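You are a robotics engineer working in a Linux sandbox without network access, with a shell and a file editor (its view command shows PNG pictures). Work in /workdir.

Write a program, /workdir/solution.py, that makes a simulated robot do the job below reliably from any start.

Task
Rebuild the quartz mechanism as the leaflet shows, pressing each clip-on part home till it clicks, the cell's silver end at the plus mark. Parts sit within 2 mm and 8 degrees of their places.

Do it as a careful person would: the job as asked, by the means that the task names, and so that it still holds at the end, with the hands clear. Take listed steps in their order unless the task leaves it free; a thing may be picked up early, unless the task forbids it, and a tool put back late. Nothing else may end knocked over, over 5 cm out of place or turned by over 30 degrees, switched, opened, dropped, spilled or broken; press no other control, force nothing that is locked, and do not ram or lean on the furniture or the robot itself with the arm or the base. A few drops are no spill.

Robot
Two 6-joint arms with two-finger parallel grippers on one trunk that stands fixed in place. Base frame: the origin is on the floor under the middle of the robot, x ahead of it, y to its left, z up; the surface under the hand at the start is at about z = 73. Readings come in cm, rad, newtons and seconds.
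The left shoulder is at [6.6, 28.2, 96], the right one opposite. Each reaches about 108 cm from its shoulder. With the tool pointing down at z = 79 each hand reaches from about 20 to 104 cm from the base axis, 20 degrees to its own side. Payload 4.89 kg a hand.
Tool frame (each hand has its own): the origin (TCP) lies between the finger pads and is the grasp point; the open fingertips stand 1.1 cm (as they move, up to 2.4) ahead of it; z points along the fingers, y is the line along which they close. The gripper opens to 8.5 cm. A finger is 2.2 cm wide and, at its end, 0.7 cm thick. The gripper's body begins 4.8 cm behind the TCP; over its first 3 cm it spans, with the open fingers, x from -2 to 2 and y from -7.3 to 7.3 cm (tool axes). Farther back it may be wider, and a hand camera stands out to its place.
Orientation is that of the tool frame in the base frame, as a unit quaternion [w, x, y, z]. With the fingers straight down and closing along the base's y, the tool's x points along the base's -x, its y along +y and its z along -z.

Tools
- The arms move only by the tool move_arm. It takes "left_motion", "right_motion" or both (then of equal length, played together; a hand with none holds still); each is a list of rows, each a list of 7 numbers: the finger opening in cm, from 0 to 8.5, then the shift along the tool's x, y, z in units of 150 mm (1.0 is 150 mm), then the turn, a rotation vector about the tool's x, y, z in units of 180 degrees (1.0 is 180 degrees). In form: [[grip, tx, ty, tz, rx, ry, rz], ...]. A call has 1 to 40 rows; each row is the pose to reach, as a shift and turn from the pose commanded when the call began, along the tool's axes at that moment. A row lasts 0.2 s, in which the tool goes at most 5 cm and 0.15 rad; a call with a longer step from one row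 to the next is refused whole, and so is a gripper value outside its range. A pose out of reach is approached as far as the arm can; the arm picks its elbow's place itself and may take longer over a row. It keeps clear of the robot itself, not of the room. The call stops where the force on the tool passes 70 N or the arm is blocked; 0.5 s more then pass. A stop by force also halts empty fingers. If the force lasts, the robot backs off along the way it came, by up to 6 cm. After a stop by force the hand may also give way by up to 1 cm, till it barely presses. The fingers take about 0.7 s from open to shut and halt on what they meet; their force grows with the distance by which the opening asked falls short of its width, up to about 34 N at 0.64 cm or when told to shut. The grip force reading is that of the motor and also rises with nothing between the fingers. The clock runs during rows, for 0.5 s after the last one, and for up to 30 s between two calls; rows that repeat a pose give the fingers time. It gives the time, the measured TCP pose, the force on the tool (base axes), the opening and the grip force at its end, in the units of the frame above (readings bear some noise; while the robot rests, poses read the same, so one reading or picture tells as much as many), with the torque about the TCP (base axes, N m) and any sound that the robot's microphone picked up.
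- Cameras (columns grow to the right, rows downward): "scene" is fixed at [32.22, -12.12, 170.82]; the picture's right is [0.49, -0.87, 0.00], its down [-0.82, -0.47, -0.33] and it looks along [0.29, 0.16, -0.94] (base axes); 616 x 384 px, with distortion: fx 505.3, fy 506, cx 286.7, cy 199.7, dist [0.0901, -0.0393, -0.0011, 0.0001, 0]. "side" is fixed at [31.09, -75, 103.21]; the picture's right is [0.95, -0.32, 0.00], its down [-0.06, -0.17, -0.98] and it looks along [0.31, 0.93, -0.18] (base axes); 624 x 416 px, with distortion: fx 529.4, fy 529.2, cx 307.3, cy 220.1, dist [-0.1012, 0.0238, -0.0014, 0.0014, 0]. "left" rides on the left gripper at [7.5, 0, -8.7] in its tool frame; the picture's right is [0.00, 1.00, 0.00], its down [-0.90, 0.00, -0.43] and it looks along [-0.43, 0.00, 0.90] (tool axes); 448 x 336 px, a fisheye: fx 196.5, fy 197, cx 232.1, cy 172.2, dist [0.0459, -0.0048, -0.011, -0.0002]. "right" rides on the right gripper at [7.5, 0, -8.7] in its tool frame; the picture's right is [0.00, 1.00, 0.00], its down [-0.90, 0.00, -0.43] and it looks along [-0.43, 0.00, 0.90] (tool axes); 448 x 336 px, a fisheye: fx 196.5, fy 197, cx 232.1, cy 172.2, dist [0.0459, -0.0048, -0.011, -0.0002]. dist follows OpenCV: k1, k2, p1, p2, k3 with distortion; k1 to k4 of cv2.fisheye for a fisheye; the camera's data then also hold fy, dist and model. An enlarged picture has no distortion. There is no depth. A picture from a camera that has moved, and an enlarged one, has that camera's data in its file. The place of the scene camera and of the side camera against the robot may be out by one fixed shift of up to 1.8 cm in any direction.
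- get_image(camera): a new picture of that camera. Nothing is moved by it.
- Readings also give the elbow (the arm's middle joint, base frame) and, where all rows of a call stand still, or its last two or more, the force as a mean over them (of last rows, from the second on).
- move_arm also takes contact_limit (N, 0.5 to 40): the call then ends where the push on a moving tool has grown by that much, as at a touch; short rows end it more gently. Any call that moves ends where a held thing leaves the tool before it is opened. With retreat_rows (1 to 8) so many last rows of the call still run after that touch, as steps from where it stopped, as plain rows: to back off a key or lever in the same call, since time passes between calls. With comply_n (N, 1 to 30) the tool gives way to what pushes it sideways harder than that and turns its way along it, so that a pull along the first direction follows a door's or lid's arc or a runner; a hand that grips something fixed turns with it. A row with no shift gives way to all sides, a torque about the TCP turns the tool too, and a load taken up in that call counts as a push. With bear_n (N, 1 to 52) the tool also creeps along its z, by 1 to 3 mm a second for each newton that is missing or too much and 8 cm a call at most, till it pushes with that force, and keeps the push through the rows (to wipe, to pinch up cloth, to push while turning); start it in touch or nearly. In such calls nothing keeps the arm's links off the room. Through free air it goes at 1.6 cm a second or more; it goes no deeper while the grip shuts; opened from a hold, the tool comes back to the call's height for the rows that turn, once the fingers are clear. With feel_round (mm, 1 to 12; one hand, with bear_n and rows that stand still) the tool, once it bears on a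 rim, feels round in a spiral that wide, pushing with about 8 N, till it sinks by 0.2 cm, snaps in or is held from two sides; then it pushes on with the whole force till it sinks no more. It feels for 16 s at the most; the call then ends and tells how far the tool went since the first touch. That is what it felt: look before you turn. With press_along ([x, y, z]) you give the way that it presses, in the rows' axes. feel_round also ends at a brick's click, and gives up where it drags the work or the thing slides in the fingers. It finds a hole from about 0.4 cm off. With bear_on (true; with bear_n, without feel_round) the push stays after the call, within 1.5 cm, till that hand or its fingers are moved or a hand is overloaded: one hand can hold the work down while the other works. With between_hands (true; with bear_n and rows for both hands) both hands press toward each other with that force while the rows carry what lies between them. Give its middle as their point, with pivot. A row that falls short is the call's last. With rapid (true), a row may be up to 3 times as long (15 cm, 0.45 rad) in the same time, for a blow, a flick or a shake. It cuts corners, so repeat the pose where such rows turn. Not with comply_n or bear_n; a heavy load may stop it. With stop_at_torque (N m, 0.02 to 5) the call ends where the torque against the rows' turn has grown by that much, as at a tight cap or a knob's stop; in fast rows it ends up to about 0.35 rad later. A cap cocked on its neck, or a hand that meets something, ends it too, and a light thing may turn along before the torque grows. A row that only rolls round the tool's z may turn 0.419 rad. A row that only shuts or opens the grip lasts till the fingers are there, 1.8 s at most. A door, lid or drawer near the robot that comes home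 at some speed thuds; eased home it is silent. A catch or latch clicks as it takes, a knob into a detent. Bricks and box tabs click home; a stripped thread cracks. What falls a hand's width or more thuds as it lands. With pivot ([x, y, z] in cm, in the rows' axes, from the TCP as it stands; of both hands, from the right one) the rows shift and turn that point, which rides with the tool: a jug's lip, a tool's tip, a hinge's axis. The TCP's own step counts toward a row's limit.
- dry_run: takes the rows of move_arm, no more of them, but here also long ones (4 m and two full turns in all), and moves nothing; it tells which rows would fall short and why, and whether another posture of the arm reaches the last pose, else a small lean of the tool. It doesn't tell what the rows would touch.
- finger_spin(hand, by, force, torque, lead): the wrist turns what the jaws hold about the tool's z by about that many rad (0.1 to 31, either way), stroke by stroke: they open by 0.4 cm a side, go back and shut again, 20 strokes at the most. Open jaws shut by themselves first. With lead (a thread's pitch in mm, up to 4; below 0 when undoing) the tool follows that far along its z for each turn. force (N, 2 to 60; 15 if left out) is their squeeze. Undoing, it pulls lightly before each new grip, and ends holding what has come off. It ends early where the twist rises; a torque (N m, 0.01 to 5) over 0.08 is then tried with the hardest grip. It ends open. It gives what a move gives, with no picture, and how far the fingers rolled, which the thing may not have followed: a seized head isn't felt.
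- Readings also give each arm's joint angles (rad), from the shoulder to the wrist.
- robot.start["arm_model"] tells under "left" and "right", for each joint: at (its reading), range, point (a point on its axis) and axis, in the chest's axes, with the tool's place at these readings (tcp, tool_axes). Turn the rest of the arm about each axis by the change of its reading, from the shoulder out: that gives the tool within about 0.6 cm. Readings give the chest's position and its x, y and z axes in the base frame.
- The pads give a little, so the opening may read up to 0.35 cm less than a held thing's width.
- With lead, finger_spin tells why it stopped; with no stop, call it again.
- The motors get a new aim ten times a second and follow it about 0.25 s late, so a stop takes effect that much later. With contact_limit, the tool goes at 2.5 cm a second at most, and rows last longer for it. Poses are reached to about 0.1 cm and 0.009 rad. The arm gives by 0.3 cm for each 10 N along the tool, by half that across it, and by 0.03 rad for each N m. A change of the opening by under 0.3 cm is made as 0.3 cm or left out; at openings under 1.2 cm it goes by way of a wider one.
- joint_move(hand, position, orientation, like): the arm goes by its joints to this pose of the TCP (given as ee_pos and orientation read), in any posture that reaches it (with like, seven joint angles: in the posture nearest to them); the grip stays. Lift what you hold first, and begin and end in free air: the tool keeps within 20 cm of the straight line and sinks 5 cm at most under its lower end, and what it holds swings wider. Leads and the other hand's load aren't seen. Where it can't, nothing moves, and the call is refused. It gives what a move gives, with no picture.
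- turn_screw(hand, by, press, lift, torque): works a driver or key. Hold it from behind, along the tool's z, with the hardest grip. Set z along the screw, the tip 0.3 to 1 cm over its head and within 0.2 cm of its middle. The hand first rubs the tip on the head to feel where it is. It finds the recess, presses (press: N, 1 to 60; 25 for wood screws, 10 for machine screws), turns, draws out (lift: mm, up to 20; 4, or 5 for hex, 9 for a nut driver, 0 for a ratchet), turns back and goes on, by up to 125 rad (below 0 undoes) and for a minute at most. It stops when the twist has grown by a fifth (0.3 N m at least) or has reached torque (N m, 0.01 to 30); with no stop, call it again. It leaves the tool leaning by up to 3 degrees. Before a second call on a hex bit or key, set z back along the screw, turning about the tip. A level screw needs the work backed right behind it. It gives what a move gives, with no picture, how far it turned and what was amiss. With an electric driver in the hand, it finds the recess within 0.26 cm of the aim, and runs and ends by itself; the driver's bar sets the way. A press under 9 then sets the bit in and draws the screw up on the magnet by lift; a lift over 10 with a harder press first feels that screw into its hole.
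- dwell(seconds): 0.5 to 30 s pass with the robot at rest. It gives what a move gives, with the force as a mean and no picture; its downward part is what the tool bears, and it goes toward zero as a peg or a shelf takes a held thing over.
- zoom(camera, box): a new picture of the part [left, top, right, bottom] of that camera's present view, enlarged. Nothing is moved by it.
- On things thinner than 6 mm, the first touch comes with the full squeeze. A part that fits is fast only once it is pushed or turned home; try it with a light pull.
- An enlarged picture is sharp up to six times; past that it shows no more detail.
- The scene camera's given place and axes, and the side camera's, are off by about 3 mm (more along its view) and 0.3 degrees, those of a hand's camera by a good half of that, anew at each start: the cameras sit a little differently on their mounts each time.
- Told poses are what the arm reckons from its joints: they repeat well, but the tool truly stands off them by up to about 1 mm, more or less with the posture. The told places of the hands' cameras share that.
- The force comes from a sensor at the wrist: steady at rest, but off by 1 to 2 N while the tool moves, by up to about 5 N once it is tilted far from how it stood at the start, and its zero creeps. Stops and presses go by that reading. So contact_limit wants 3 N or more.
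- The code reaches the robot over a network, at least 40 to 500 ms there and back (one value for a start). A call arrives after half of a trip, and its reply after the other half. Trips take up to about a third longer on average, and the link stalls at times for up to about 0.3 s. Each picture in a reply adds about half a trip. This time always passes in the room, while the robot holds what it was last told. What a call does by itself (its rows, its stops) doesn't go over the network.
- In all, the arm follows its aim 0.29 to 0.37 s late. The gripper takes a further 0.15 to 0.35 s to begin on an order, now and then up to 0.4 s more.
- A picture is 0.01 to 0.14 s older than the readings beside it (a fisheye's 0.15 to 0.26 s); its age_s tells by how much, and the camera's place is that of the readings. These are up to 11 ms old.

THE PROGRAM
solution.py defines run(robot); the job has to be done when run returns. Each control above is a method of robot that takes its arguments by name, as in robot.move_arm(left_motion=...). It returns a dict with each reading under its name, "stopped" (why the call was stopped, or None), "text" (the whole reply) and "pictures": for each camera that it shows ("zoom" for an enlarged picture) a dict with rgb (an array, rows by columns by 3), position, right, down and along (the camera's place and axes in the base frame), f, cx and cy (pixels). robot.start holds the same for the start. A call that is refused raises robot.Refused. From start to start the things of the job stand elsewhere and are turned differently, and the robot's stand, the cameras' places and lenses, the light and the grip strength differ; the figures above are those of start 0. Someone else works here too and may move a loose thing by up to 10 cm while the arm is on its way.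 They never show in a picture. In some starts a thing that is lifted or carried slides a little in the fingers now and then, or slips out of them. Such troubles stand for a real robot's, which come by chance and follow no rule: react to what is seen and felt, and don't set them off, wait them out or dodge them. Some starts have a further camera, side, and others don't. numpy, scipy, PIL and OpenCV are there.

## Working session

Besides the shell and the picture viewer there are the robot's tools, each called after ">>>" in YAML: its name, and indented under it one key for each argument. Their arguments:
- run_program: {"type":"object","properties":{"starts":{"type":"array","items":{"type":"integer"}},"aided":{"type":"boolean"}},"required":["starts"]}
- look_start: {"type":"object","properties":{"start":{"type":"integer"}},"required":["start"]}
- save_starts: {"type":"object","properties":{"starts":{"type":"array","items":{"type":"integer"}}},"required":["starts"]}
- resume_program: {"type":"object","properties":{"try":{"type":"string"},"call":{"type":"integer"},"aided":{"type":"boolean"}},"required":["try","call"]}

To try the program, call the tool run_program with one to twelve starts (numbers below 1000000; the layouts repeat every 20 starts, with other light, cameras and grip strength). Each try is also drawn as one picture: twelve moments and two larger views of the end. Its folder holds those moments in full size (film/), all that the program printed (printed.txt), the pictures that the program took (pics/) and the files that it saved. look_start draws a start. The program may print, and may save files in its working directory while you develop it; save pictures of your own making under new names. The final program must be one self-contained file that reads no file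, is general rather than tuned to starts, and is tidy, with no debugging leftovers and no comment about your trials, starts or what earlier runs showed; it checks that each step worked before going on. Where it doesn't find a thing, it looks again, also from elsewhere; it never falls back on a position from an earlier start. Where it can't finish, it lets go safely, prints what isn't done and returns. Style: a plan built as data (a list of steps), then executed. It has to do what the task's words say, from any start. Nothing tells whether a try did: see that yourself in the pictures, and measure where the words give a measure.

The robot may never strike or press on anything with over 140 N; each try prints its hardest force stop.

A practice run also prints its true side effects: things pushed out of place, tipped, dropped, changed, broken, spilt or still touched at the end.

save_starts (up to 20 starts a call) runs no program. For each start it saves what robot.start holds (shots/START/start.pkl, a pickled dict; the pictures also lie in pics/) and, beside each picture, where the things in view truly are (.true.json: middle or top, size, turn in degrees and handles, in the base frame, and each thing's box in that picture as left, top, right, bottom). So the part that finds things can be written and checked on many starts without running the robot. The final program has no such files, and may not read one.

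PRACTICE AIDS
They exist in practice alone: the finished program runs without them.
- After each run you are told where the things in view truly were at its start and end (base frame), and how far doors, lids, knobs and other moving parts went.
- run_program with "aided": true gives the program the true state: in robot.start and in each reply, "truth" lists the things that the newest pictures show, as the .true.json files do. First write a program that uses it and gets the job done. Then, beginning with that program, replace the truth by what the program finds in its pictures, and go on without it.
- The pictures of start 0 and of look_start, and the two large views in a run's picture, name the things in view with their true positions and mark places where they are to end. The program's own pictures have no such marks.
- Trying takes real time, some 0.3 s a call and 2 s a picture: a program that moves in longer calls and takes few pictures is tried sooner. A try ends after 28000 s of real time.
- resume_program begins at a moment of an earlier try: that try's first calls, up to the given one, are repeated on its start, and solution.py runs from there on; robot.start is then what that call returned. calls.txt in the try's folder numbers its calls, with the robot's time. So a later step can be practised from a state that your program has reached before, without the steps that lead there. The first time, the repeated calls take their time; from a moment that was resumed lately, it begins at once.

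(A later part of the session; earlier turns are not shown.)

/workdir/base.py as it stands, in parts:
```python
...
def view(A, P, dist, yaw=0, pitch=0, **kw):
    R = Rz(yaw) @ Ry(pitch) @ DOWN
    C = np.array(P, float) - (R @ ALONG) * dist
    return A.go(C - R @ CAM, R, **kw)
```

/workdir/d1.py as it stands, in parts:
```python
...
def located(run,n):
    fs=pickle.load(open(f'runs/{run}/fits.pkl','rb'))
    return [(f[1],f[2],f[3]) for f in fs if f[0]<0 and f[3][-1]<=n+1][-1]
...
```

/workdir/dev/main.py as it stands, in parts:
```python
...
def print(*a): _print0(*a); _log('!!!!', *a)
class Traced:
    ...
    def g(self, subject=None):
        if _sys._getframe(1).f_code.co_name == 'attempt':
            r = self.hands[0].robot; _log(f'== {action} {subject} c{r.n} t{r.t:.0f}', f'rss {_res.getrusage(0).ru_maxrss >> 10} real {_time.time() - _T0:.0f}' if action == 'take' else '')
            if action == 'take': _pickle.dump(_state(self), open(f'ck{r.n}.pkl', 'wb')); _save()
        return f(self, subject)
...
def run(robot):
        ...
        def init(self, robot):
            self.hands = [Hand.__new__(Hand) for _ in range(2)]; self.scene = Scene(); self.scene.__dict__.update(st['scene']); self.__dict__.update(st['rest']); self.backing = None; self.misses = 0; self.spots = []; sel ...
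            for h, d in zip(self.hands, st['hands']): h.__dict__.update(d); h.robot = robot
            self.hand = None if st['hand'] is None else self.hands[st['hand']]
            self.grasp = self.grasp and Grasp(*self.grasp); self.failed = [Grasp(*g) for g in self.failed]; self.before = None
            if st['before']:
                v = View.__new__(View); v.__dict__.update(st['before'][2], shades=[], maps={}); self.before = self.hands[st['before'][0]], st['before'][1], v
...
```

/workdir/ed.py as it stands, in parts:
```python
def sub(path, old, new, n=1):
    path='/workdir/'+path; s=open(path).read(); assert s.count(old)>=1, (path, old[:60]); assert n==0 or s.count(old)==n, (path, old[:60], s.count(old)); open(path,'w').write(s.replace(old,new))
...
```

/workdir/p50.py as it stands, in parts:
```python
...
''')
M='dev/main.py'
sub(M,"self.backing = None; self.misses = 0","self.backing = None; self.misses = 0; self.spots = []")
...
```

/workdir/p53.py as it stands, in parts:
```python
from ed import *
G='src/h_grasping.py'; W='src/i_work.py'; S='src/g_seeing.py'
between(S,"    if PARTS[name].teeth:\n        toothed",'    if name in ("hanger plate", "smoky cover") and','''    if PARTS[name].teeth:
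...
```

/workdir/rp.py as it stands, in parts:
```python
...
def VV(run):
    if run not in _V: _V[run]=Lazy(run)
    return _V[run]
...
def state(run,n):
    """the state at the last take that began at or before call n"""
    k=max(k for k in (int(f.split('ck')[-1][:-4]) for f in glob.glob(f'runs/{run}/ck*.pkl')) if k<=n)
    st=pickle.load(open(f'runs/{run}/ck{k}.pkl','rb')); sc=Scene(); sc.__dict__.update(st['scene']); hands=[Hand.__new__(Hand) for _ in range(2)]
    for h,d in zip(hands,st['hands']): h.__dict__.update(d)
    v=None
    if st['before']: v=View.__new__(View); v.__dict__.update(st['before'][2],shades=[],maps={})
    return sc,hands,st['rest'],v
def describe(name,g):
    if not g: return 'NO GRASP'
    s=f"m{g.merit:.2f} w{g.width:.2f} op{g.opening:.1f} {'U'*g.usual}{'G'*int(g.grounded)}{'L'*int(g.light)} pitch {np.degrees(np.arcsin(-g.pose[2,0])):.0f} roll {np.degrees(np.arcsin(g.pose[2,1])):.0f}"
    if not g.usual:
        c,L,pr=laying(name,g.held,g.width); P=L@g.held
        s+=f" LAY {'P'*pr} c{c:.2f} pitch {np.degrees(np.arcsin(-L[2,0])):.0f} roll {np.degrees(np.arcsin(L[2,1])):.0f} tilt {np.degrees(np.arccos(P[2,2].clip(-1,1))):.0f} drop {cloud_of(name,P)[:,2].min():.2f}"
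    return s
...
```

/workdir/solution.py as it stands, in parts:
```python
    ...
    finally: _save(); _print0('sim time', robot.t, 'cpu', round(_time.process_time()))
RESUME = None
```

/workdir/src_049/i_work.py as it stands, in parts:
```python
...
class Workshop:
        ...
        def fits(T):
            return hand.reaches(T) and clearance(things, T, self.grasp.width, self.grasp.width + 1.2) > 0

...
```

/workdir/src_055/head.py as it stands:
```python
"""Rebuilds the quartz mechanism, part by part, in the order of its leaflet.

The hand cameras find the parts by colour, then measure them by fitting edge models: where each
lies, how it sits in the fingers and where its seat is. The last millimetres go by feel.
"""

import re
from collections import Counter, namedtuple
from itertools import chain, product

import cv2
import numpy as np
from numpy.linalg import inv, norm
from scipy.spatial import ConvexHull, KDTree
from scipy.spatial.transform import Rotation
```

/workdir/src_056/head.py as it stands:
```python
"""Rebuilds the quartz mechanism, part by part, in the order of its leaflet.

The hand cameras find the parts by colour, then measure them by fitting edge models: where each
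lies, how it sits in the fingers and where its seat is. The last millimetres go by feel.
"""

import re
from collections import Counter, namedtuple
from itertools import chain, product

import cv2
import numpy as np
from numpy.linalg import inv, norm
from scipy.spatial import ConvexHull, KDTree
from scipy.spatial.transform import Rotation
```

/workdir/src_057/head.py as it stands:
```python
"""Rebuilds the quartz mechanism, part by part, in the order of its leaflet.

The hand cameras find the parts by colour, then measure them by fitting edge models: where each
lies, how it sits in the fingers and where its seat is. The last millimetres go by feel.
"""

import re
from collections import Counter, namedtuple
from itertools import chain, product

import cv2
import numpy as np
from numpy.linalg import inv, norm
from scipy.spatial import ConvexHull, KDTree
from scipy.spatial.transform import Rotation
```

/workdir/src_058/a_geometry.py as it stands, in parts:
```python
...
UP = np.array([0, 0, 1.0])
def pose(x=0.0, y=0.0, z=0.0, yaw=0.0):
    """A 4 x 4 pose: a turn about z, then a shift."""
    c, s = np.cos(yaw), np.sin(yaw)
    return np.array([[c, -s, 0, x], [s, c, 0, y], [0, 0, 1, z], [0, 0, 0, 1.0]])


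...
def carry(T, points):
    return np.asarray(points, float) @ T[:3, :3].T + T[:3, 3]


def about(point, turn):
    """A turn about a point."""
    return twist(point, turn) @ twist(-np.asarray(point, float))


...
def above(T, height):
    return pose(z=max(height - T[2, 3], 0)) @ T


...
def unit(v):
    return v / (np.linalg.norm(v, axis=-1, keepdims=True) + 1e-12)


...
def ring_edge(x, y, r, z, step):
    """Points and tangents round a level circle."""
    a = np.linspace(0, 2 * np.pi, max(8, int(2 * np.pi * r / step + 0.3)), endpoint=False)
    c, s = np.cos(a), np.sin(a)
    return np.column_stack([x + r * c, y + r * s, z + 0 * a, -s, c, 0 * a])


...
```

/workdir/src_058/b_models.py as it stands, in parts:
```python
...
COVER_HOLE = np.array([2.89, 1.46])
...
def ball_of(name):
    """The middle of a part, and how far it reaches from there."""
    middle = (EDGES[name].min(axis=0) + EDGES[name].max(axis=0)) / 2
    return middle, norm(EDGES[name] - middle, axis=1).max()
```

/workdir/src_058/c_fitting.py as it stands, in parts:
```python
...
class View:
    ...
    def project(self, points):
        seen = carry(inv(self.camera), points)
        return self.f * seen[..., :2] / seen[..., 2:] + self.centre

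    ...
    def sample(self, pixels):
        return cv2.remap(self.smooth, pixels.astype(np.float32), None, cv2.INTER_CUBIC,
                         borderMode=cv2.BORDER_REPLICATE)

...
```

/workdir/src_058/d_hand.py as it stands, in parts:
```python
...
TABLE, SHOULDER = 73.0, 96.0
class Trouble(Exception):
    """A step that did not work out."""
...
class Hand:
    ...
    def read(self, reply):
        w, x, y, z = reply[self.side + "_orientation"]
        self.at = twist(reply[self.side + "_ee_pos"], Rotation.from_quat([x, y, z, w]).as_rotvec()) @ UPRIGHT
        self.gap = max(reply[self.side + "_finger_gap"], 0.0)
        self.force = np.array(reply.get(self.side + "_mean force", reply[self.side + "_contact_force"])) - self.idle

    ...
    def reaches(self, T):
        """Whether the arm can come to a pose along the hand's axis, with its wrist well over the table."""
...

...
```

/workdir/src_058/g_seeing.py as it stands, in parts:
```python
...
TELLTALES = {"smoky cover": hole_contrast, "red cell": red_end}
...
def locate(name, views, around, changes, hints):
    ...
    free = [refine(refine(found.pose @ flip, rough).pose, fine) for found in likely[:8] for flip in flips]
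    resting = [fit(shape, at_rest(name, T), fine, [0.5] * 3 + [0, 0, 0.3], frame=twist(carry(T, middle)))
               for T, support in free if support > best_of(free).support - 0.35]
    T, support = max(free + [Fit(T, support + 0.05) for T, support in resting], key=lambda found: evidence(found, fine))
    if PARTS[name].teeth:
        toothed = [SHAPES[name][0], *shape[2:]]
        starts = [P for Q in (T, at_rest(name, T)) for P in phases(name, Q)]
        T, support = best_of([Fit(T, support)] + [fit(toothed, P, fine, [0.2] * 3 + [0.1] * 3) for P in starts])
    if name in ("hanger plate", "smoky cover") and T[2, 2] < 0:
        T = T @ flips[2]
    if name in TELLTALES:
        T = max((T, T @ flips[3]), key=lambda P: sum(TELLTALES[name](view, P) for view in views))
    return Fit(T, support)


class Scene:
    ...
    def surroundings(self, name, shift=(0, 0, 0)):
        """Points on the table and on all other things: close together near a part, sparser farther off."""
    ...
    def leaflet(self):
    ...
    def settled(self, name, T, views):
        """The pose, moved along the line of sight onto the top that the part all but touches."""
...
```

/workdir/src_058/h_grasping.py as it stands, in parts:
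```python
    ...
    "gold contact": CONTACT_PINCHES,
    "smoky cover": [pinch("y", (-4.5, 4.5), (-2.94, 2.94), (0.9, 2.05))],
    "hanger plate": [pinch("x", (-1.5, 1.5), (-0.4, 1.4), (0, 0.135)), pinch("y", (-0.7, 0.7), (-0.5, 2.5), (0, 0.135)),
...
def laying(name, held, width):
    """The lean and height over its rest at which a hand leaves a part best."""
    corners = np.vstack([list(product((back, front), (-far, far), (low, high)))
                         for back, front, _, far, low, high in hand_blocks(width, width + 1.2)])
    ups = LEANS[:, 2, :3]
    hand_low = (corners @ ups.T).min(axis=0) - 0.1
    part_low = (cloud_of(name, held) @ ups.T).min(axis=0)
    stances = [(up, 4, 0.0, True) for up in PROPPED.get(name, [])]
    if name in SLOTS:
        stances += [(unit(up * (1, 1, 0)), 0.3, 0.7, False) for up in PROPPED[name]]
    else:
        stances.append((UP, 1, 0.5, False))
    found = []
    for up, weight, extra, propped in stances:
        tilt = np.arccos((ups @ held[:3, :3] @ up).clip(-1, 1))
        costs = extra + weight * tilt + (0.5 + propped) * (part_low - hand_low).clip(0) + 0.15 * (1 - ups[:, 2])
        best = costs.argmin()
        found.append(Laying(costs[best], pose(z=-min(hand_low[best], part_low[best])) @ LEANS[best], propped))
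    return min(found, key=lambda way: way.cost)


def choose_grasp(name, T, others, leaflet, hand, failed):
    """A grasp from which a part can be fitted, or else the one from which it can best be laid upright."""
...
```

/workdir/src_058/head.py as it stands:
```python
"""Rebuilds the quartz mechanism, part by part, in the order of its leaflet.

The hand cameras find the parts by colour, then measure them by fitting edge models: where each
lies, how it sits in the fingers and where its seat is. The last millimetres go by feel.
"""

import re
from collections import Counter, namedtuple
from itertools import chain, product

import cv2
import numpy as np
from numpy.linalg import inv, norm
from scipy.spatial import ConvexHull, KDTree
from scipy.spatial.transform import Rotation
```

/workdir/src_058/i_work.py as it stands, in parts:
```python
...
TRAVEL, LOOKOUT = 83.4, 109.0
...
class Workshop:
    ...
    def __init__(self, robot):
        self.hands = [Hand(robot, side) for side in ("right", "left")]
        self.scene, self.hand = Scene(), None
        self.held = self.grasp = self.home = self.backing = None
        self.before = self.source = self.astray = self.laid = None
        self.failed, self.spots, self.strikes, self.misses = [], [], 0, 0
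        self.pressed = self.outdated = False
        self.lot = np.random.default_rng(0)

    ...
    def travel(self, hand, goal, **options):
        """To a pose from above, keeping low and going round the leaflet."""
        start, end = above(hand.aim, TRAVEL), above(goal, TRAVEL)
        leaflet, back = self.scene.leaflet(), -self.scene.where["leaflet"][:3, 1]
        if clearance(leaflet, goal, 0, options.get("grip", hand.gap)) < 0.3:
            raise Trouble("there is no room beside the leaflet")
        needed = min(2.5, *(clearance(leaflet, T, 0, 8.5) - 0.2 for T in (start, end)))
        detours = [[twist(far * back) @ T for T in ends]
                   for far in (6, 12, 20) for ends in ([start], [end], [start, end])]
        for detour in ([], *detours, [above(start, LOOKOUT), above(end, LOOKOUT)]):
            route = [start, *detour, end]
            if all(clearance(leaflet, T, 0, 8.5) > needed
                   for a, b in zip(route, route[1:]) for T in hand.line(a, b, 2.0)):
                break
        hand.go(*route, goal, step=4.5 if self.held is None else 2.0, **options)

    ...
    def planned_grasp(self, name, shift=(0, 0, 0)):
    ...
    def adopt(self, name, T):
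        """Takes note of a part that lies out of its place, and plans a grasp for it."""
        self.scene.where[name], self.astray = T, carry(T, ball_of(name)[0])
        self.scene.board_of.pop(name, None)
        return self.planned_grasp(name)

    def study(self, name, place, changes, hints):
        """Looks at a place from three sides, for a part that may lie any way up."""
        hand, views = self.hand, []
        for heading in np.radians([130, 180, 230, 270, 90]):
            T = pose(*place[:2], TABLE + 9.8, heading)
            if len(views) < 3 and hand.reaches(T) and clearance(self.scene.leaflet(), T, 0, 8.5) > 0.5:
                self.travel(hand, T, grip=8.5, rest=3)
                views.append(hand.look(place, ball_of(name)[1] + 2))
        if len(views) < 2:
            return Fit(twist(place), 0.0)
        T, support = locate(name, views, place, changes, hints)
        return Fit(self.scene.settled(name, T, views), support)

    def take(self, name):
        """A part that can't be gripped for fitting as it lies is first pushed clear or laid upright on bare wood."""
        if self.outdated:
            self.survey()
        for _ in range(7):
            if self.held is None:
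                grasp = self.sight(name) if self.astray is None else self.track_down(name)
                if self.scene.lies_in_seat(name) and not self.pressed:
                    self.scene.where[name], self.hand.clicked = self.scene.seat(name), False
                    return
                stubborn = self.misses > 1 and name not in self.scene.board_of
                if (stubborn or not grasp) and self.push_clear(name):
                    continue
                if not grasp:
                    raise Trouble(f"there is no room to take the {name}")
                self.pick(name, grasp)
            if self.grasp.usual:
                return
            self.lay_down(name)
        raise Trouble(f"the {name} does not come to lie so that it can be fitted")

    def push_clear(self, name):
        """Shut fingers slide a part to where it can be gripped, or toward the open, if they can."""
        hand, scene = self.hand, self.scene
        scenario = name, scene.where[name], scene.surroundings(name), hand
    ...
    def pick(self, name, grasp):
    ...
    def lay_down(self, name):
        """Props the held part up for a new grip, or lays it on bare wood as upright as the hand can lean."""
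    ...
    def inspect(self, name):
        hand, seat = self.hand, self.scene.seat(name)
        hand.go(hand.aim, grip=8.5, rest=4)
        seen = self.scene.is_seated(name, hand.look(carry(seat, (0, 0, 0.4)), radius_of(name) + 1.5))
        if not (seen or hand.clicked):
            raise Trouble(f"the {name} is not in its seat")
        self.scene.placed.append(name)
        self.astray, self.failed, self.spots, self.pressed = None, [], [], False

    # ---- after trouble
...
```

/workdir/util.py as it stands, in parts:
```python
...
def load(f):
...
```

```bash
cd /workdir; grep -c "hanger plate did not click" runs/0[45]*/printed.txt | grep -v ":0"; grep -n "LOCATE hanger" runs/05[2-8]*/log.txt | cut -c1-190; sed -n '/^def tip_depth/,/^def finger_shape/p;/^def hand_blocks/,/^$/p;/^def clearance/,/^$/p' src/*.py
```

```text
runs/052_start5/log.txt:1120:   LOCATE hanger plate pics [719, 721, 723] around [ 77.2 -13.5  74.2] sup 0.91 share 1.0 at [ 77.36 -13.59  74.07] tilt 0 TRUE ([77.3, -13.6, 74.1], 0) 13s
runs/052_start5/log.txt:1151:   LOCATE hanger plate pics [745, 747, 749] around [ 77.  -22.1  74.9] sup 0.41 share 0.0 at [ 79.26 -22.02  76.26] tilt 66 TRUE ([76.8, -18.6, 74.6], 18) 13s
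runs/052_start5/log.txt:1155:   LOCATE hanger plate pics [751, 753, 755] around [ 76.7 -18.6  74.2] sup 0.86 share 0.97 at [ 76.85 -18.64  74.57] tilt 19 TRUE ([76.8, -18.6, 74.6], 18) 14s
runs/052_start5/log.txt:1186:   LOCATE hanger plate pics [773, 775, 777] around [ 77.  -22.   75.4] sup 0.93 share 0.0 at [ 77.13 -22.02  74.95] tilt 0 TRUE ([77.1, -22.0, 75.0], 0) 13s
runs/052_start5/log.txt:1257:   LOCATE hanger plate pics [805, 807, 809] around [60.1 -4.2 73.8] sup 0.95 share 0.99 at [60.11 -4.17 73.08] tilt 0 TRUE ([60.1, -4.2, 73.1], 0) 14s
runs/052_start5/log.txt:1295:   LOCATE hanger plate pics [832, 834, 836] around [ 77.  -22.1  75. ] sup 0.15 share 0.24 at [ 75.81 -21.38  74.9 ] tilt 0 TRUE ([66.0, -12.3, 74.5], 14) 14s
runs/052_start5/log.txt:1299:   LOCATE hanger plate pics [838, 840, 842] around [ 66.1 -12.2  74.2] sup 0.86 share 1.0 at [ 66.08 -12.29  74.49] tilt 14 TRUE ([66.0, -12.3, 74.5], 14) 15s
runs/052_start5/log.txt:1315:   LOCATE hanger plate pics [852, 854, 856] around [ 65.1 -11.7  74.5] sup 0.87 share 0.95 at [ 65.07 -12.39  74.49] tilt 17 TRUE ([65.0, -12.4, 74.5], 16) 14s
runs/052_start5/log.txt:1346:   LOCATE hanger plate pics [874, 876, 878] around [ 77.1 -22.   75.3] sup 0.88 share 0.0 at [ 77.02 -22.04  75.  ] tilt 0 TRUE ([77.0, -22.0, 75.0], 0) 15s
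runs/052_start9/log.txt:1144:   LOCATE hanger plate pics [737, 739, 741] around [59.5  0.2 74.2] sup 0.9 share 1.0 at [59.51  0.22 74.06] tilt 0 TRUE ([59.5, 0.3, 74.1], 0) 13s
runs/052_start9/log.txt:1174:   LOCATE hanger plate pics [764, 766, 768] around [ 56.6 -16.   75.2] sup 0.92 share 0.0 at [ 56.63 -15.93  74.93] tilt 0 TRUE ([56.6, -15.9, 75.0], 0) 14s
def tip_depth(gap):
    """How far below the hand's origin the fingers end; they swing on links."""
    return np.sqrt(5.715 ** 2 - (gap / 2 - 0.575) ** 2) - 3.236


def finger_shape(gap):
def hand_blocks(shut, opened):
    """The room that a hand takes while its fingers move: (back, front, near, far, low, high) for each side."""
    tip = -tip_depth(shut)
    return [(-PAD_HALF, PAD_HALF, shut / 2, opened / 2 + 0.72, tip, tip + 3.2),
            (-0.8, 0.8, shut / 2, opened / 2 + 1.35, tip + 0.6, tip + 3.2),
            (-1.6, 1.6, -1, opened / 2 + 2.4, tip + 3.2, 4), (-2, 2, -1, 7.3, 4, 8), (-4, 4, -1, 4.5, 7.5, 18),
            (-6.5, 11, -1, 2, 7, 13), (-6.5, 6.5, -1, 6.5, 18, 24)]

def clearance(points, hand, shut, opened):
    """The room that points leave to a hand that comes along its axis and moves its fingers."""
    x, y, z = carry(inv(hand), points).T
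    y, room = np.abs(y), np.inf
    for back, front, near, far, low, _ in hand_blocks(shut, opened):
        beyond = np.array([back - x, x - front, near - y, y - far, low - z])
        room = np.minimum(room, norm(beyond.clip(0), axis=0) + beyond.max(axis=0).clip(None, 0))
    return np.min(room, initial=np.inf)
```

```bash
cd /workdir; cat > d9.py <<'E'
from rp import *
import re
cases=[]
for f in sorted(glob.glob('runs/0[45]*/log.txt')):
    run=f.split('/')[1]
    if 'LOCATE smoky' in open(f).read():
        try: fs=pickle.load(open(f'runs/{run}/fits.pkl','rb'))
        except Exception as e: continue
        cases+=[(run,x[2],x[3]) for x in fs if x[0]<0 and x[1]=='smoky cover']
middle=ball_of('smoky cover')[0]
flips = [about(middle, np.pi * axis) for axis in np.vstack([np.zeros(3), np.eye(3)])]
def hc2(view, cover, far=0.16, pc=30):
    rings = np.array([[ring_edge(*COVER_HOLE, r, 2.0, r * np.pi / 8)[:, :3] for r in radii]
                      for radii in ((0.08, 0.14, 0.2), (0.39, 0.45, 0.51))])
    contrasts = []
    s=np.arange(-far,far+.01,.08)
    for shift in product(s,s,[0]):
        inner, outer = (np.log(view.sample(pixels).mean(axis=0) + 4)
                        for pixels in view.project(carry(cover, rings + shift)))
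        contrasts.append(np.percentile(norm(inner - outer, axis=1), pc))
    return max(contrasts)
def hc3(view, cover, far=0.16, pc=25):
    rings = np.array([[ring_edge(*COVER_HOLE, r, 2.0, r * np.pi / 8)[:, :3] for r in radii]
                      for radii in ((0.08, 0.14, 0.2), (0.39, 0.45, 0.51))])
    contrasts = []
    s=np.arange(-far,far+.01,.08)
    for shift in product(s,s,[0]):
        inner, outer = (np.log(view.sample(pixels).mean(axis=0) + 4)
                        for pixels in view.project(carry(cover, rings + shift)))
        d=inner-outer
        contrasts.append(np.percentile(d@unit(np.median(d,axis=0)+1e-9), pc))
    return max(contrasts)
for run,T,pics in cases:
    V=[VV(run)[p] for p in pics]
    print(run,pics[0],*[np.array([sum(h(v,T@f) for v in V) for f in flips]).round(2) for h in (hole_contrast,hc2,hc3)], np.array([np.median([hc3(v,T@f) for v in V]) for f in flips]).round(2))
E
python3 d9.py; sed -n '/^def above/,/^$/p' src/a_geometry.py
```

```text
041_start0 1371 [1.05 0.07 0.06 0.18] [1.04 0.11 0.08 0.18] [1.03 0.02 0.03 0.  ] [ 0.34  0.    0.01 -0.  ]
041_start4 1690 [1.   0.05 0.08 0.13] [1.01 0.06 0.09 0.15] [ 0.99  0.01  0.05 -0.  ] [0.32 0.   0.02 0.  ]
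051_start1 713 [0.99 0.19 0.41 0.07] [1.11 0.21 0.33 0.1 ] [ 0.86 -0.03  0.15  0.03] [ 0.25 -0.01  0.    0.  ]
051_start10 562 [1.02 0.16 0.11 0.57] [1.02 0.16 0.11 0.64] [1.01 0.01 0.08 0.54] [0.34 0.01 0.02 0.  ]
051_start14 580 [1.11 0.17 0.12 0.15] [1.12 0.17 0.13 0.18] [1.05 0.02 0.01 0.04] [0.25 0.   0.   0.01]
051_start14 601 [1.45 0.12 0.21 0.17] [1.55 0.13 0.25 0.19] [1.52 0.04 0.06 0.07] [0.31 0.01 0.03 0.02]
051_start16 609 [1.1  0.06 0.06 0.1 ] [1.1  0.08 0.06 0.1 ] [ 1.04  0.04  0.02 -0.01] [ 0.34  0.01  0.01 -0.01]
051_start8 967 [1.83 0.12 0.11 0.21] [1.88 0.12 0.12 0.29] [1.3  0.09 0.02 0.22] [0.36 0.03 0.01 0.08]
051_start8 1020 [1.13 0.08 0.23 0.3 ] [1.11 0.11 0.31 0.34] [1.07 0.01 0.09 0.18] [ 0.35  0.   -0.    0.03]
055_start61 339 [1.06 0.14 0.09 0.12] [1.04 0.17 0.11 0.14] [1.02 0.08 0.02 0.03] [0.36 0.02 0.01 0.01]
056_start69 345 [1.   0.1  0.06 0.23] [1.01 0.11 0.07 0.34] [0.99 0.   0.04 0.06] [0.33 0.   0.01 0.01]
057_start135 423 [1.1  0.11 0.12 0.14] [1.11 0.11 0.15 0.15] [0.59 0.02 0.05 0.08] [0.3  0.01 0.02 0.01]
058_start11 329 [1.1  0.1  0.05 0.11] [1.1  0.12 0.07 0.12] [1.07 0.03 0.03 0.02] [0.36 0.   0.01 0.01]
058_start87 337 [0.31 0.47 0.09 0.18] [0.29 0.52 0.1  0.34] [0.22 0.39 0.08 0.02] [0.07 0.12 0.03 0.01]
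058_start87 382 [0.28 0.59 0.05 0.07] [0.34 0.62 0.05 0.09] [0.02 0.33 0.01 0.04] [0.01 0.15 0.   0.01]
058_start87 398 [0.12 0.83 0.08 0.06] [0.13 0.85 0.09 0.07] [0.03 0.13 0.01 0.04] [0.01 0.04 0.01 0.01]
058_start87 404 [0.24 0.47 0.07 0.22] [0.3  0.46 0.08 0.28] [0.06 0.43 0.05 0.02] [0.02 0.14 0.01 0.01]
058_start87 449 [0.32 0.15 0.91 0.06] [0.3  0.15 0.92 0.08] [0.02 0.03 0.9  0.04] [-0.01  0.02  0.3   0.01]
058_start87 493 [0.28 0.17 0.9  0.08] [0.29 0.15 0.9  0.09] [0.04 0.05 0.89 0.03] [0.01 0.01 0.29 0.01]
058_start87 542 [0.28 0.59 0.05 0.07] [0.32 0.58 0.06 0.09] [0.03 0.37 0.01 0.05] [0.   0.16 0.   0.01]
def above(T, height):
    return pose(z=max(height - T[2, 3], 0)) @ T
```

```bash
cd /workdir; cat > e1.py <<'E'
from ed import *
sub('src/g_seeing.py','''    if name in ("hanger plate", "smoky cover") and T[2, 2] < 0:
        T = T @ flips[2]
    if name in TELLTALES:
        T = max((T, T @ flips[3]), key=lambda P: sum(TELLTALES[name](view, P) for view in views))
''','''    if name == "hanger plate" and T[2, 2] < 0:
        T = T @ flips[2]
    if name in TELLTALES:
        T = max((T @ flip for flip in flips), key=lambda P: sum(TELLTALES[name](view, P) for view in views))
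''')
sub('src/h_grasping.py','''        stances.append((UP, 1, 0.5, False))
''','''        stances.append((UP, 1, 0.5, False))
    if name == "smoky cover":  # on its way from its back to its rim it stands on one end
        stances += [((end, 0, 0), 4, 1.2, False) for end in (-1, 1)]
''')
sub('src/h_grasping.py','(-2.94, 2.94), (0.9, 2.05))]','(-2.94, 2.94), (0.2, 2.05))]')
sub('src/i_work.py','''        self.failed, self.spots, self.strikes, self.misses = [], [], 0, 0
''','''        self.failed, self.spots, self.strikes, self.misses, self.headroom = [], [], 0, 0, 0
''')
sub('src/i_work.py','''        start, end = above(hand.aim, TRAVEL), above(goal, TRAVEL)
''','''        start, end = (above(T, TRAVEL + self.headroom) for T in (hand.aim, goal))
''')
sub('src/i_work.py','''        self.scene.board_of.pop(name, None)
        return self.planned_grasp(name)
''','''        self.scene.board_of.pop(name, None)
        self.headroom = 6 * (name == "smoky cover" and T[2, 2] < 0.5)
        return self.planned_grasp(name)
''')
sub('src/i_work.py','T = pose(*place[:2], TABLE + 9.8, heading)','T = pose(*place[:2], TABLE + 9.8 + self.headroom, heading)')
sub('src/i_work.py','''            self.lay_down(name)
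        raise Trouble(f"the {name} does not come''','''            self.lay_down(name)
            on_end = name == "smoky cover" and abs(self.laid[2, 0]) > 0.95
            grasp = on_end and self.adopt(name, self.laid)
            if grasp:
                self.pick(name, grasp)
        raise Trouble(f"the {name} does not come''')
sub('src/i_work.py','''        self.astray, self.failed, self.spots, self.pressed = None, [], [], False
''','''        self.astray, self.failed, self.spots, self.pressed, self.headroom = None, [], [], False, 0
''')
sub('dev/main.py','self.misses = 0; self.spots','self.misses = self.headroom = 0; self.spots')
E
python3 e1.py; cat > d10.py <<'E'
from rp import *
from d1 import located
run='058_start87'; name='smoky cover'
sc,hands,rest,v=state(run,341)
_,T,pics=located(run,341); V=[VV(run)[p] for p in pics]
middle=ball_of(name)[0]
flips = [about(middle, np.pi * axis) for axis in np.vstack([np.zeros(3), np.eye(3)])]
T=T@flips[1]; T=sc.settled(name,T,V); sc.where[name]=T
hand=hands[0] if V[0].side=='right' else hands[1]
t0=time.time(); g=choose_grasp(name,T,sc.surroundings(name),sc.leaflet(),hand,[]); print(describe(name,g),inv(g.held)[:3,3],time.time()-t0)
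L=laying(name,g.held,g.width).pose
for head in (90,135,180,225,270):
    H=pose(50,0,TABLE,np.radians(head))@L; P=H@g.held; sc.where[name]=P
    t0=time.time(); g2=choose_grasp(name,P,sc.surroundings(name),sc.leaflet(),hand,[]); print(head,hand.reaches(H),H[2,3].round(1),describe(name,g2),g2 and inv(g2.held)[:3,3],time.time()-t0)
E
python3 d10.py; cat build.py
```

```text
m3.30 w5.88 op6.8  pitch 24 roll -4 LAY  c1.29 pitch -66 roll 0 tilt 90 drop 0.00 [ 1.56   0.    -1.291] 1.4816839694976807
90 True 76.5 m3.26 w5.88 op6.8  pitch 30 roll 0 LAY  c0.57 pitch -60 roll 0 tilt 0 drop 0.00 [-5.591  0.     2.493] 0.894580602645874
135 True 76.5 m3.26 w5.88 op6.8  pitch 30 roll 0 LAY  c0.57 pitch -60 roll 0 tilt 0 drop 0.00 [-5.591  0.     2.493] 0.8790602684020996
180 True 76.5 m3.26 w5.88 op6.8  pitch 30 roll 0 LAY  c0.57 pitch -60 roll 0 tilt 0 drop 0.00 [-5.591  0.     2.493] 0.8623223304748535
225 False 76.5 m3.26 w5.88 op6.8  pitch 30 roll 0 LAY  c0.57 pitch -60 roll 0 tilt 0 drop 0.00 [-5.591  0.     2.493] 0.7744355201721191
270 True 76.5 m3.26 w5.88 op6.8  pitch 30 roll 0 LAY  c0.57 pitch -60 roll 0 tilt 0 drop 0.00 [-5.591  0.     2.493] 0.8540778160095215
"""build.py [dev files...]: solution.py from src (+ dev wrappers)"""
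import sys, glob
parts=['src/head.py']+sorted(glob.glob('src/?_*.py'))+['dev/%s.py'%a for a in sys.argv[1:]]
text=open(parts[0]).read()+''.join('\n\n'+open(p).read() for p in parts[1:])
compile(text,'solution.py','exec'); open('solution.py','w').write(text); print(len(text.splitlines()),'lines')
```

```bash
cd /workdir; python3 build.py main; python3 - <<'E'
s=open('/workdir/solution.py').read()
s=s.replace("RESUME = None","RESUME = '/workdir/runs/058_start87/ck333.pkl'")
open('/workdir/solution.py','w').write(s)
E
tail -2 solution.py; sed -n 331,335p runs/058_start87/calls.txt | cut -c1-150
```

```text
2434 lines
    finally: _save(); _print0('sim time', robot.t, 'cpu', round(_time.process_time()))
RESUME = '/workdir/runs/058_start87/ck333.pkl'
331 512.8 s move_arm
332 514.2 s move_arm
333 515.7 s move_arm
334 519.4 s move_arm
335 519.5 s zoom
```

>>> resume_program:
  try: "058_start87"
  call: 333
  aided: true

```text
start 87: the program ran to its end; ended at 879 s after 177 calls; force stops 0; side effects: none; picture: runs/059_start87/film.png
truly, at the start (base frame, cm): stator plate middle [73.3, -19.3, 75.0], turned -102.0 degrees; copper coil middle [69.2, -8.1, 75.5], turned -102.0 degrees; rotor middle [65.9, 0.1, 73.9], turned -76.0 degrees; white gear middle [72.7, 34.1, 73.8], turned 29.0 degrees; yellow gear middle [83.3, 13.5, 73.7], turned 100.0 degrees; blue gear middle [72.4, 28.8, 75.5], turned -90.0 degrees; red gear middle [72.4, 17.8, 75.4], turned -90.0 degrees; green gear middle [66.8, 23.3, 75.4], turned -90.0 degrees; circuit card middle [67.8, -13.1, 74.9], turned -102.0 degrees; bridge plate middle [74.5, -11.7, 75.0], turned -102.0 degrees; gold contact middle [66.9, -18.6, 74.9], turned -102.0 degrees; silver contact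 middle [65.9, -22.8, 74.9], turned -102.0 degrees; smoky cover middle [60.4, 7.1, 74.1], turned 17.0 degrees; setting wheel middle [55.0, -27.7, 73.6], turned -27.0 degrees; hanger plate middle [71.9, -24.2, 75.0], turned -102.0 degrees; red cell middle [70.2, -30.4, 73.7], turned -46.0 degrees
truly, at the end (base frame, cm): stator plate middle [72.6, 5.9, 74.6], turned -90.0 degrees; copper coil middle [72.5, 6.7, 75.2], turned -90.0 degrees; rotor middle [71.5, 5.4, 75.4], turned -72.0 degrees; white gear middle [72.7, 4.4, 75.6], turned -14.0 degrees; yellow gear middle [71.7, 3.0, 75.7], turned 148.0 degrees; blue gear middle [72.8, 1.7, 75.8], turned -60.0 degrees; red gear middle [71.5, 0.4, 75.9], turned -48.0 degrees; green gear middle [73.7, -0.2, 75.9], turned -160.0 degrees; circuit card middle [74.5, 3.4, 75.5], turned -90.0 degrees; bridge plate middle [72.0, 2.1, 76.6], turned -91.0 degrees; gold contact middle [77.4, 0.1, 75.4], turned -90.0 degrees; silver contact middle [77.4, 5.4, 75.4], turned -90.0 degrees; smoky cover middle [72.2, 2.7, 76.0], turned -90.0 degrees; setting wheel middle [73.7, -0.2, 77.7], turned -27.0 degrees; hanger plate middle [80.4, 2.7, 74.6], turned -90.0 degrees; red cell middle [77.4, 2.7, 75.8], turned -90.0 degrees
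take (smoky cover): the fingers missed the smoky cover
The mechanism is rebuilt.
sim time 879.0 cpu 68
```

```bash
cd /workdir; grep -n "" runs/059_start87/log.txt | sed -n 1,135p | grep -v "fit[0-9]" | cut -c1-200
```

```text
1:== take smoky cover c333 t0 rss 85 real 342
2: c334 t519 r n15 g8.50  -> [67.21, 5.0, 109.03] gap 8.48 F [1.01, -0.94, 0.27] 
3:   PLACES pic 335 [[60.5, 1.8], [68.5, 7.7], [59.3, 11.6]] near [67.   5.7 81.6]
4: c336 t522 r n11 g8.50  -> [60.54, 1.75, 82.83] gap 8.48 F [1.74, -0.14, 0.39] 
5: c338 t526 r n12 g8.50  -> [60.51, 1.76, 82.76] gap 8.48 F [1.19, -0.68, 0.71] 
6: c340 t529 r n12 g8.50  -> [60.53, 1.8, 82.83] gap 8.48 F [1.3, -0.61, 0.22] 
7:   LOCATE smoky cover pics [337, 339, 341] around [60.5  1.8 74.2] sup 0.82 share 0.56 at [60.18  4.41 73.84] tilt 176 TRUE ([60.2, 4.4, 74.1], 180) 13s
8:   GRASP smoky cover merit 3.30 w 5.88 op 6.78 usual False grounded False light False at [60.02  2.84 76.14] head 89 pitch 24 roll -4 lay 1.29 2s
9: c342 t550 r n24 g6.78  -> [59.67, 4.79, 80.54] gap 6.8 F [0.9, -0.7, 0.1] 
10: c343 t550 r n1 g6.78  -> [59.69, 4.8, 80.57] gap 6.8 F [1.08, -0.72, -0.15] 
11: c344 t553 r n8 g6.78 con4.0 -> [60.0, 3.34, 77.33] gap 6.8 F [0.3, -0.7, -0.1] 
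12: c345 t554 r n3 g6.78  -> [59.99, 3.34, 77.31] gap 6.8 F [0.07, -0.6, -0.18] 
13: c346 t555 r n3 g6.78 con4.0 -> [60.02, 2.83, 76.12] gap 6.8 F [0.1, -0.6, -0.4] 
14: c347 t557 r n2 g0.00  -> [60.02, 2.84, 76.14] gap 5.96 F [0.11, -0.6, -0.23] 
15: c348 t559 r n3 g0.00  -> [60.01, 2.83, 78.61] gap 5.96 F [0.4, -0.6, -1.7] 
16:   LAY smoky cover cost 1.29  pitch -66 roll 0 tilt 90 drop 0.00
17:   WORK 1.58 False [58.2  4.  78. ]
18:   WORK 1.58 False [58.2 -3.  78. ]
19:   WORK 1.58 False [ 70.9 -19.7  78. ]
20: c349 t568 r n23 g0.00  -> [58.17, 2.73, 78.62] gap 5.96 F [1.2, 0.1, 1.9] 
21: c350 t569 r n3 g0.00  -> [58.18, 2.74, 77.24] gap 5.96 F [1.53, 0.47, 1.86] 
22: c351 t570 r n2 g0.00 con3.0 -> [58.26, 2.64, 76.54] gap 5.96 F [1.1, 0.6, 2.3] 
23: c352 t571 r n2 g7.16  -> [58.18, 2.72, 76.41] gap 7.2 F [0.8, 0.14, 2.42] 
24: c353 t574 r n7 g7.16  -> [58.14, -2.82, 78.89] gap 7.2 F [0.8, 0.2, 1.0] 
25:   LAY at [58.25  4.95 78.1 ] head 90
26:   GRASP smoky cover merit 3.26 w 5.88 op 6.78 usual False grounded False light False at [58.23  6.42 83.69] head 90 pitch 30 roll -0 lay 0.57 1s
27: c354 t579 r n16 g6.78  -> [58.22, 7.61, 85.86] gap 6.8 F [0.2, -0.3, -0.2] 
28: c355 t580 r n1 g6.78  -> [58.19, 7.61, 85.82] gap 6.8 F [0.18, -0.41, -0.61] 
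29: c356 t581 r n3 g6.78  -> [58.22, 7.09, 84.81] gap 6.8 F [0.96, -0.5, -0.86] 
30: c357 t582 r n3 g6.78 con4.0 -> [58.23, 6.34, 83.72] gap 6.8 F [0.4, -0.8, -1.0] 
31: c358 t584 r n2 g0.00  -> [58.21, 6.35, 83.67] gap 6.01 F [0.48, -0.42, -0.5] 
32: c359 t585 r n3 g0.00  -> [58.21, 6.37, 86.14] gap 5.96 F [1.3, -1.1, -1.3] 
33:   LAY smoky cover cost 0.57  pitch -60 roll 0 tilt 0 drop 0.00
34:   WORK 0.0 False [58.2  8.  73. ]
35: c360 t590 r n19 g0.00  -> [58.17, 2.37, 77.63] gap 5.96 F [0.7, -0.3, 1.9] 
36: c361 t591 r n3 g0.00  -> [58.18, 2.37, 76.21] gap 5.96 F [0.59, 0.24, 1.49] 
37: c362 t593 r n2 g0.00 con3.0 -> [58.19, 2.38, 75.67] gap 5.96 F [1.7, 0.7, 3.4] stopped in row 2 (right hand): the force on the tool changed by as much as was asked
38: c363 t594 r n2 g7.16  -> [58.19, 2.38, 75.68] gap 7.15 F [1.04, 0.47, 2.46] 
39: c364 t596 r n7 g7.16  -> [58.11, -2.79, 78.61] gap 7.15 F [1.2, 0.2, 1.9] 
40:   LAY at [58.2   7.95 74.27] head 90
41: c365 t602 r n26 g8.50  -> [67.27, 4.96, 108.94] gap 8.53 F [1.45, -0.09, 0.5] 
42:   PLACES pic 366 [[57.9, 11.4], [40.2, 3.6], [62.5, 2.7], [39.7, 27.8]] near [58.2  8.  74.3]
43: c367 t606 r n11 g8.50  -> [58.19, 7.88, 88.82] gap 8.53 F [0.67, -0.86, 0.91] 
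44: c369 t609 r n12 g8.50  -> [58.14, 7.97, 88.86] gap 8.53 F [0.64, -0.7, 0.13] 
45: c371 t612 r n12 g8.50  -> [58.21, 7.98, 88.77] gap 8.53 F [0.75, 0.1, 0.52] 
46:   LOCATE smoky cover pics [368, 370, 372] around [58.2  8.  74.3] sup 0.84 share 0.66 at [58.24  8.08 74.02] tilt 0 TRUE ([58.3, 8.0, 74.1], 0) 15s
47:   GRASP smoky cover merit 3.39 w 5.88 op 6.78 usual True grounded False light False at [58.24  8.08 75.67] head 89 pitch 0 roll -0 lay 0.50 0s
48: c373 t631 r n18 g6.78  -> [58.25, 8.05, 80.59] gap 6.85 F [1.8, -0.9, 1.1] 
49: c374 t632 r n1 g6.78  -> [58.26, 8.05, 80.61] gap 6.85 F [1.77, -0.82, 0.93] 
50: c375 t634 r n9 g6.78 con4.0 -> [58.27, 8.04, 77.02] gap 6.85 F [1.0, -0.9, 0.8] 
51: c376 t636 r n3 g6.78  -> [58.26, 8.04, 77.02] gap 6.85 F [0.92, -0.98, 0.62] 
52: c377 t637 r n3 g6.78 con4.0 -> [58.26, 8.03, 75.67] gap 6.85 F [1.2, -0.4, 0.6] 
53: c378 t639 r n2 g0.00  -> [58.26, 8.03, 75.67] gap 0.0 F [1.04, -0.38, 0.59] 
54:!!!! take (smoky cover): the fingers missed the smoky cover
55:== recover smoky cover c378 t639 
56: c379 t641 r n2 g0.65  -> [58.26, 8.03, 75.67] gap 0.6 F [1.02, -0.39, 0.58] 
57: c380 t643 r n7 g0.65  -> [58.27, 8.01, 83.35] gap 0.6 F [1.3, -0.6, -0.4] 
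58:== take smoky cover c380 t643 rss 136 real 437
59: c381 t648 r n16 g8.50  -> [67.08, 5.05, 108.98] gap 8.53 F [0.61, -0.47, 0.06] 
60:   PLACES pic 382 [[53.4, 1.4], [60.8, 7.9], [57.1, -7.8], [51.5, 11.1]] near [58.2  8.1 73.6]
61: c383 t651 r n11 g8.50  -> [58.19, 8.16, 82.85] gap 8.53 F [0.88, -0.18, 0.1] 
62: c385 t654 r n12 g8.50  -> [58.19, 8.16, 82.86] gap 8.53 F [1.71, -0.01, 0.48] 
63: c387 t657 r n12 g8.50  -> [58.22, 8.11, 82.83] gap 8.53 F [1.52, -0.12, 1.15] 
64:   LOCATE smoky cover pics [384, 386, 388] around [58.2  8.1 73.6] sup 0.03 share 0.17 at [58.31  8.08 74.02] tilt 175 TRUE ([53.4, 1.0, 74.1], 0) 15s
65: c389 t676 r n18 g8.50  -> [53.44, 1.38, 82.76] gap 8.53 F [0.87, -0.2, 0.48] 
66: c391 t680 r n12 g8.50  -> [53.43, 1.37, 82.84] gap 8.53 F [1.24, -0.16, 0.24] 
67: c393 t683 r n12 g8.50  -> [53.44, 1.37, 82.81] gap 8.53 F [0.63, -0.38, 0.94] 
68:   LOCATE smoky cover pics [390, 392, 394] around [53.4  1.4 74.2] sup 0.88 share 0.87 at [53.36  1.06 73.95] tilt 0 TRUE ([53.4, 1.0, 74.1], 0) 13s
69:   GRASP smoky cover merit 3.39 w 5.88 op 6.78 usual True grounded False light False at [53.35  1.04 75.67] head 89 pitch 0 roll -0 lay 0.50 0s
70: c395 t700 r n19 g6.78  -> [53.34, 1.01, 80.61] gap 6.85 F [1.4, -0.7, 0.9] 
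71: c396 t701 r n1 g6.78  -> [53.34, 1.01, 80.63] gap 6.85 F [1.56, -0.47, 0.67] 
72: c397 t704 r n9 g6.78 con4.0 -> [53.41, 1.03, 76.93] gap 6.85 F [1.0, -0.7, 0.2] 
73: c398 t705 r n3 g6.78  -> [53.42, 1.04, 76.96] gap 6.85 F [1.0, -0.61, 0.29] 
74: c399 t706 r n3 g6.78 con4.0 -> [53.36, 0.99, 75.68] gap 6.85 F [1.3, -1.0, 0.5] 
75: c400 t709 r n2 g0.00  -> [53.37, 0.99, 75.7] gap 5.88 F [1.46, -1.04, 1.54] 
76: c401 t710 r n3 g0.00  -> [53.35, 0.99, 78.17] gap 5.88 F [1.8, -0.6, -0.3] 
77:== examine smoky cover c401 t710 
78:   HOME [72.237  2.862 77.56 ]
79: c402 t715 r n22 g0.00  -> [58.4, 1.74, 83.43] gap 5.88 F [1.4, -0.1, 0.2] 
80: c403 t717 r n6 g0.00  -> [59.21, 1.83, 83.46] gap 5.88 F [0.62, -0.08, -0.05] 
84:   HELD smoky cover [ 0.107  0.005 -2.855] change [ 0.055  0.005 -0.155] tilt [-0.4 -0. ] sup 0.87 pic 404
85:   TRUE [59.2, 1.7, 81.8] 0 inhand [ 0.13 -0.01 -1.66] seen [ 0.1   0.   -1.76]
86:== line_up smoky cover c404 t717 
87:   HOME [72.233  2.896 77.716]
88: c405 t720 r n12 g0.00  -> [72.22, 2.91, 80.93] gap 5.88 F [1.82, -0.46, 0.1] 
92:   HELD smoky cover [ 0.109  0.006 -2.859] change [ 0.002  0.001 -0.003] tilt [-0.4 -0. ] sup 0.76 pic 406
93:   TRUE [72.3, 2.8, 79.3] 0 inhand [ 0.12  0.08 -1.63] seen [ 0.1   0.01 -1.76]
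95:   HOME [72.209  2.819 77.66 ]
96: c408 t722 r n1 g0.00  -> [72.22, 2.91, 80.93] gap 5.88 F [2.0, -0.6, 0.3] 
97: c409 t724 r n6 g0.00 con4.0 -> [72.18, 2.87, 78.65] gap 5.88 F [1.5, -0.3, -0.2] 
98: c410 t725 r n3 g0.00  -> [72.19, 2.87, 78.66] gap 5.88 F [1.47, -0.3, -0.16] 
99:== insert smoky cover c410 t725 
100: c411 t727 r n7 g0.00  -> [72.25, 2.8, 77.88] gap 5.88 F [1.0, -0.3, 0.4] 
101: c412 t728 r n2 g0.00  -> [72.25, 2.8, 77.75] gap 5.88 F [1.6, -0.3, 2.3] 
102:== press_held smoky cover c412 t728 
103: c413 t730 r n3 g0.00  -> [72.26, 2.8, 77.73] gap 5.88 F [1.12, -0.19, 6.55] 
104: c414 t731 r n3 g0.00  -> [72.27, 2.81, 77.72] gap 5.88 F [0.17, -0.73, 10.63] 
105: c415 t732 r n3 g0.00  -> [72.25, 2.82, 77.7] gap 5.88 F [1.53, -1.51, 15.5] 
106: c416 t733 r n3 g0.00  -> [72.28, 2.83, 77.7] gap 5.88 F [-1.21, -1.21, 19.33] 
107: c417 t735 r n3 g0.00  -> [72.24, 2.85, 77.6] gap 5.88 F [-1.05, -0.85, 23.49] heard: snap
108: c418 t736 r n2 g0.00  -> [72.23, 2.85, 77.61] gap 5.88 F [2.0, 0.2, 1.4] 
109:== release smoky cover c418 t736 
110: c419 t737 r n2 g6.28  -> [72.23, 2.85, 77.61] gap 6.29 F [1.9, -0.2, 0.81] 
111: c420 t739 r n4 g6.28  -> [72.23, 2.81, 80.62] gap 6.29 F [1.1, -0.7, 0.2] 
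112:== press_home smoky cover c420 t739 
113:== inspect smoky cover c420 t739 
114: c421 t741 r n5 g8.50  -> [72.23, 2.82, 80.63] gap 8.48 F [0.89, -0.54, 0.29] 
116:== take hanger plate c422 t741 rss 169 real 532
117: c423 t745 r n16 g8.50  -> [72.52, -10.61, 108.96] gap 8.48 F [0.82, -0.65, 0.64] 
118: c425 t748 r n11 g8.50  -> [71.63, -24.08, 80.58] gap 8.48 F [1.97, -0.37, 0.49] 
122: c427 t750 r n1 g4.00  -> [71.6, -24.08, 80.57] gap 4.05 F [1.4, -0.6, 0.2] 
123: c428 t752 r n6 g4.00 con4.0 -> [71.63, -24.07, 77.94] gap 4.05 F [1.5, -0.5, 0.8] 
124: c429 t753 r n3 g4.00  -> [71.62, -24.07, 77.93] gap 4.05 F [1.4, -0.54, 0.77] 
125: c430 t754 r n3 g4.00 con4.0 -> [71.59, -24.05, 76.64] gap 4.05 F [1.0, -0.8, 0.1] 
126: c431 t756 r n2 g0.00  -> [71.6, -24.04, 76.65] gap 3.0 F [1.17, -0.96, 0.37] 
127: c432 t757 r n3 g0.00  -> [71.6, -24.06, 79.15] gap 3.0 F [1.6, -0.6, -0.1] 
128:== examine hanger plate c432 t757 
129:   HOME [80.185  2.731 76.312]
130: c433 t761 r n16 g0.00  -> [79.14, -6.25, 83.41] gap 3.0 F [1.92, -0.56, 0.55] 
132:   HELD hanger plate [ 0.776 -0.007 -1.839] change [ 0.001 -0.007  0.003] tilt [-0.4  0. ] sup 0.85 pic 434
133:   TRUE [79.4, -6.3, 81.7] 2 inhand [-0.25  0.05 -1.71] seen [ 0.78 -0.01 -1.74]
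134:== line_up hanger plate c434 t761 
135:   HOME [80.172  2.726 76.315]
```

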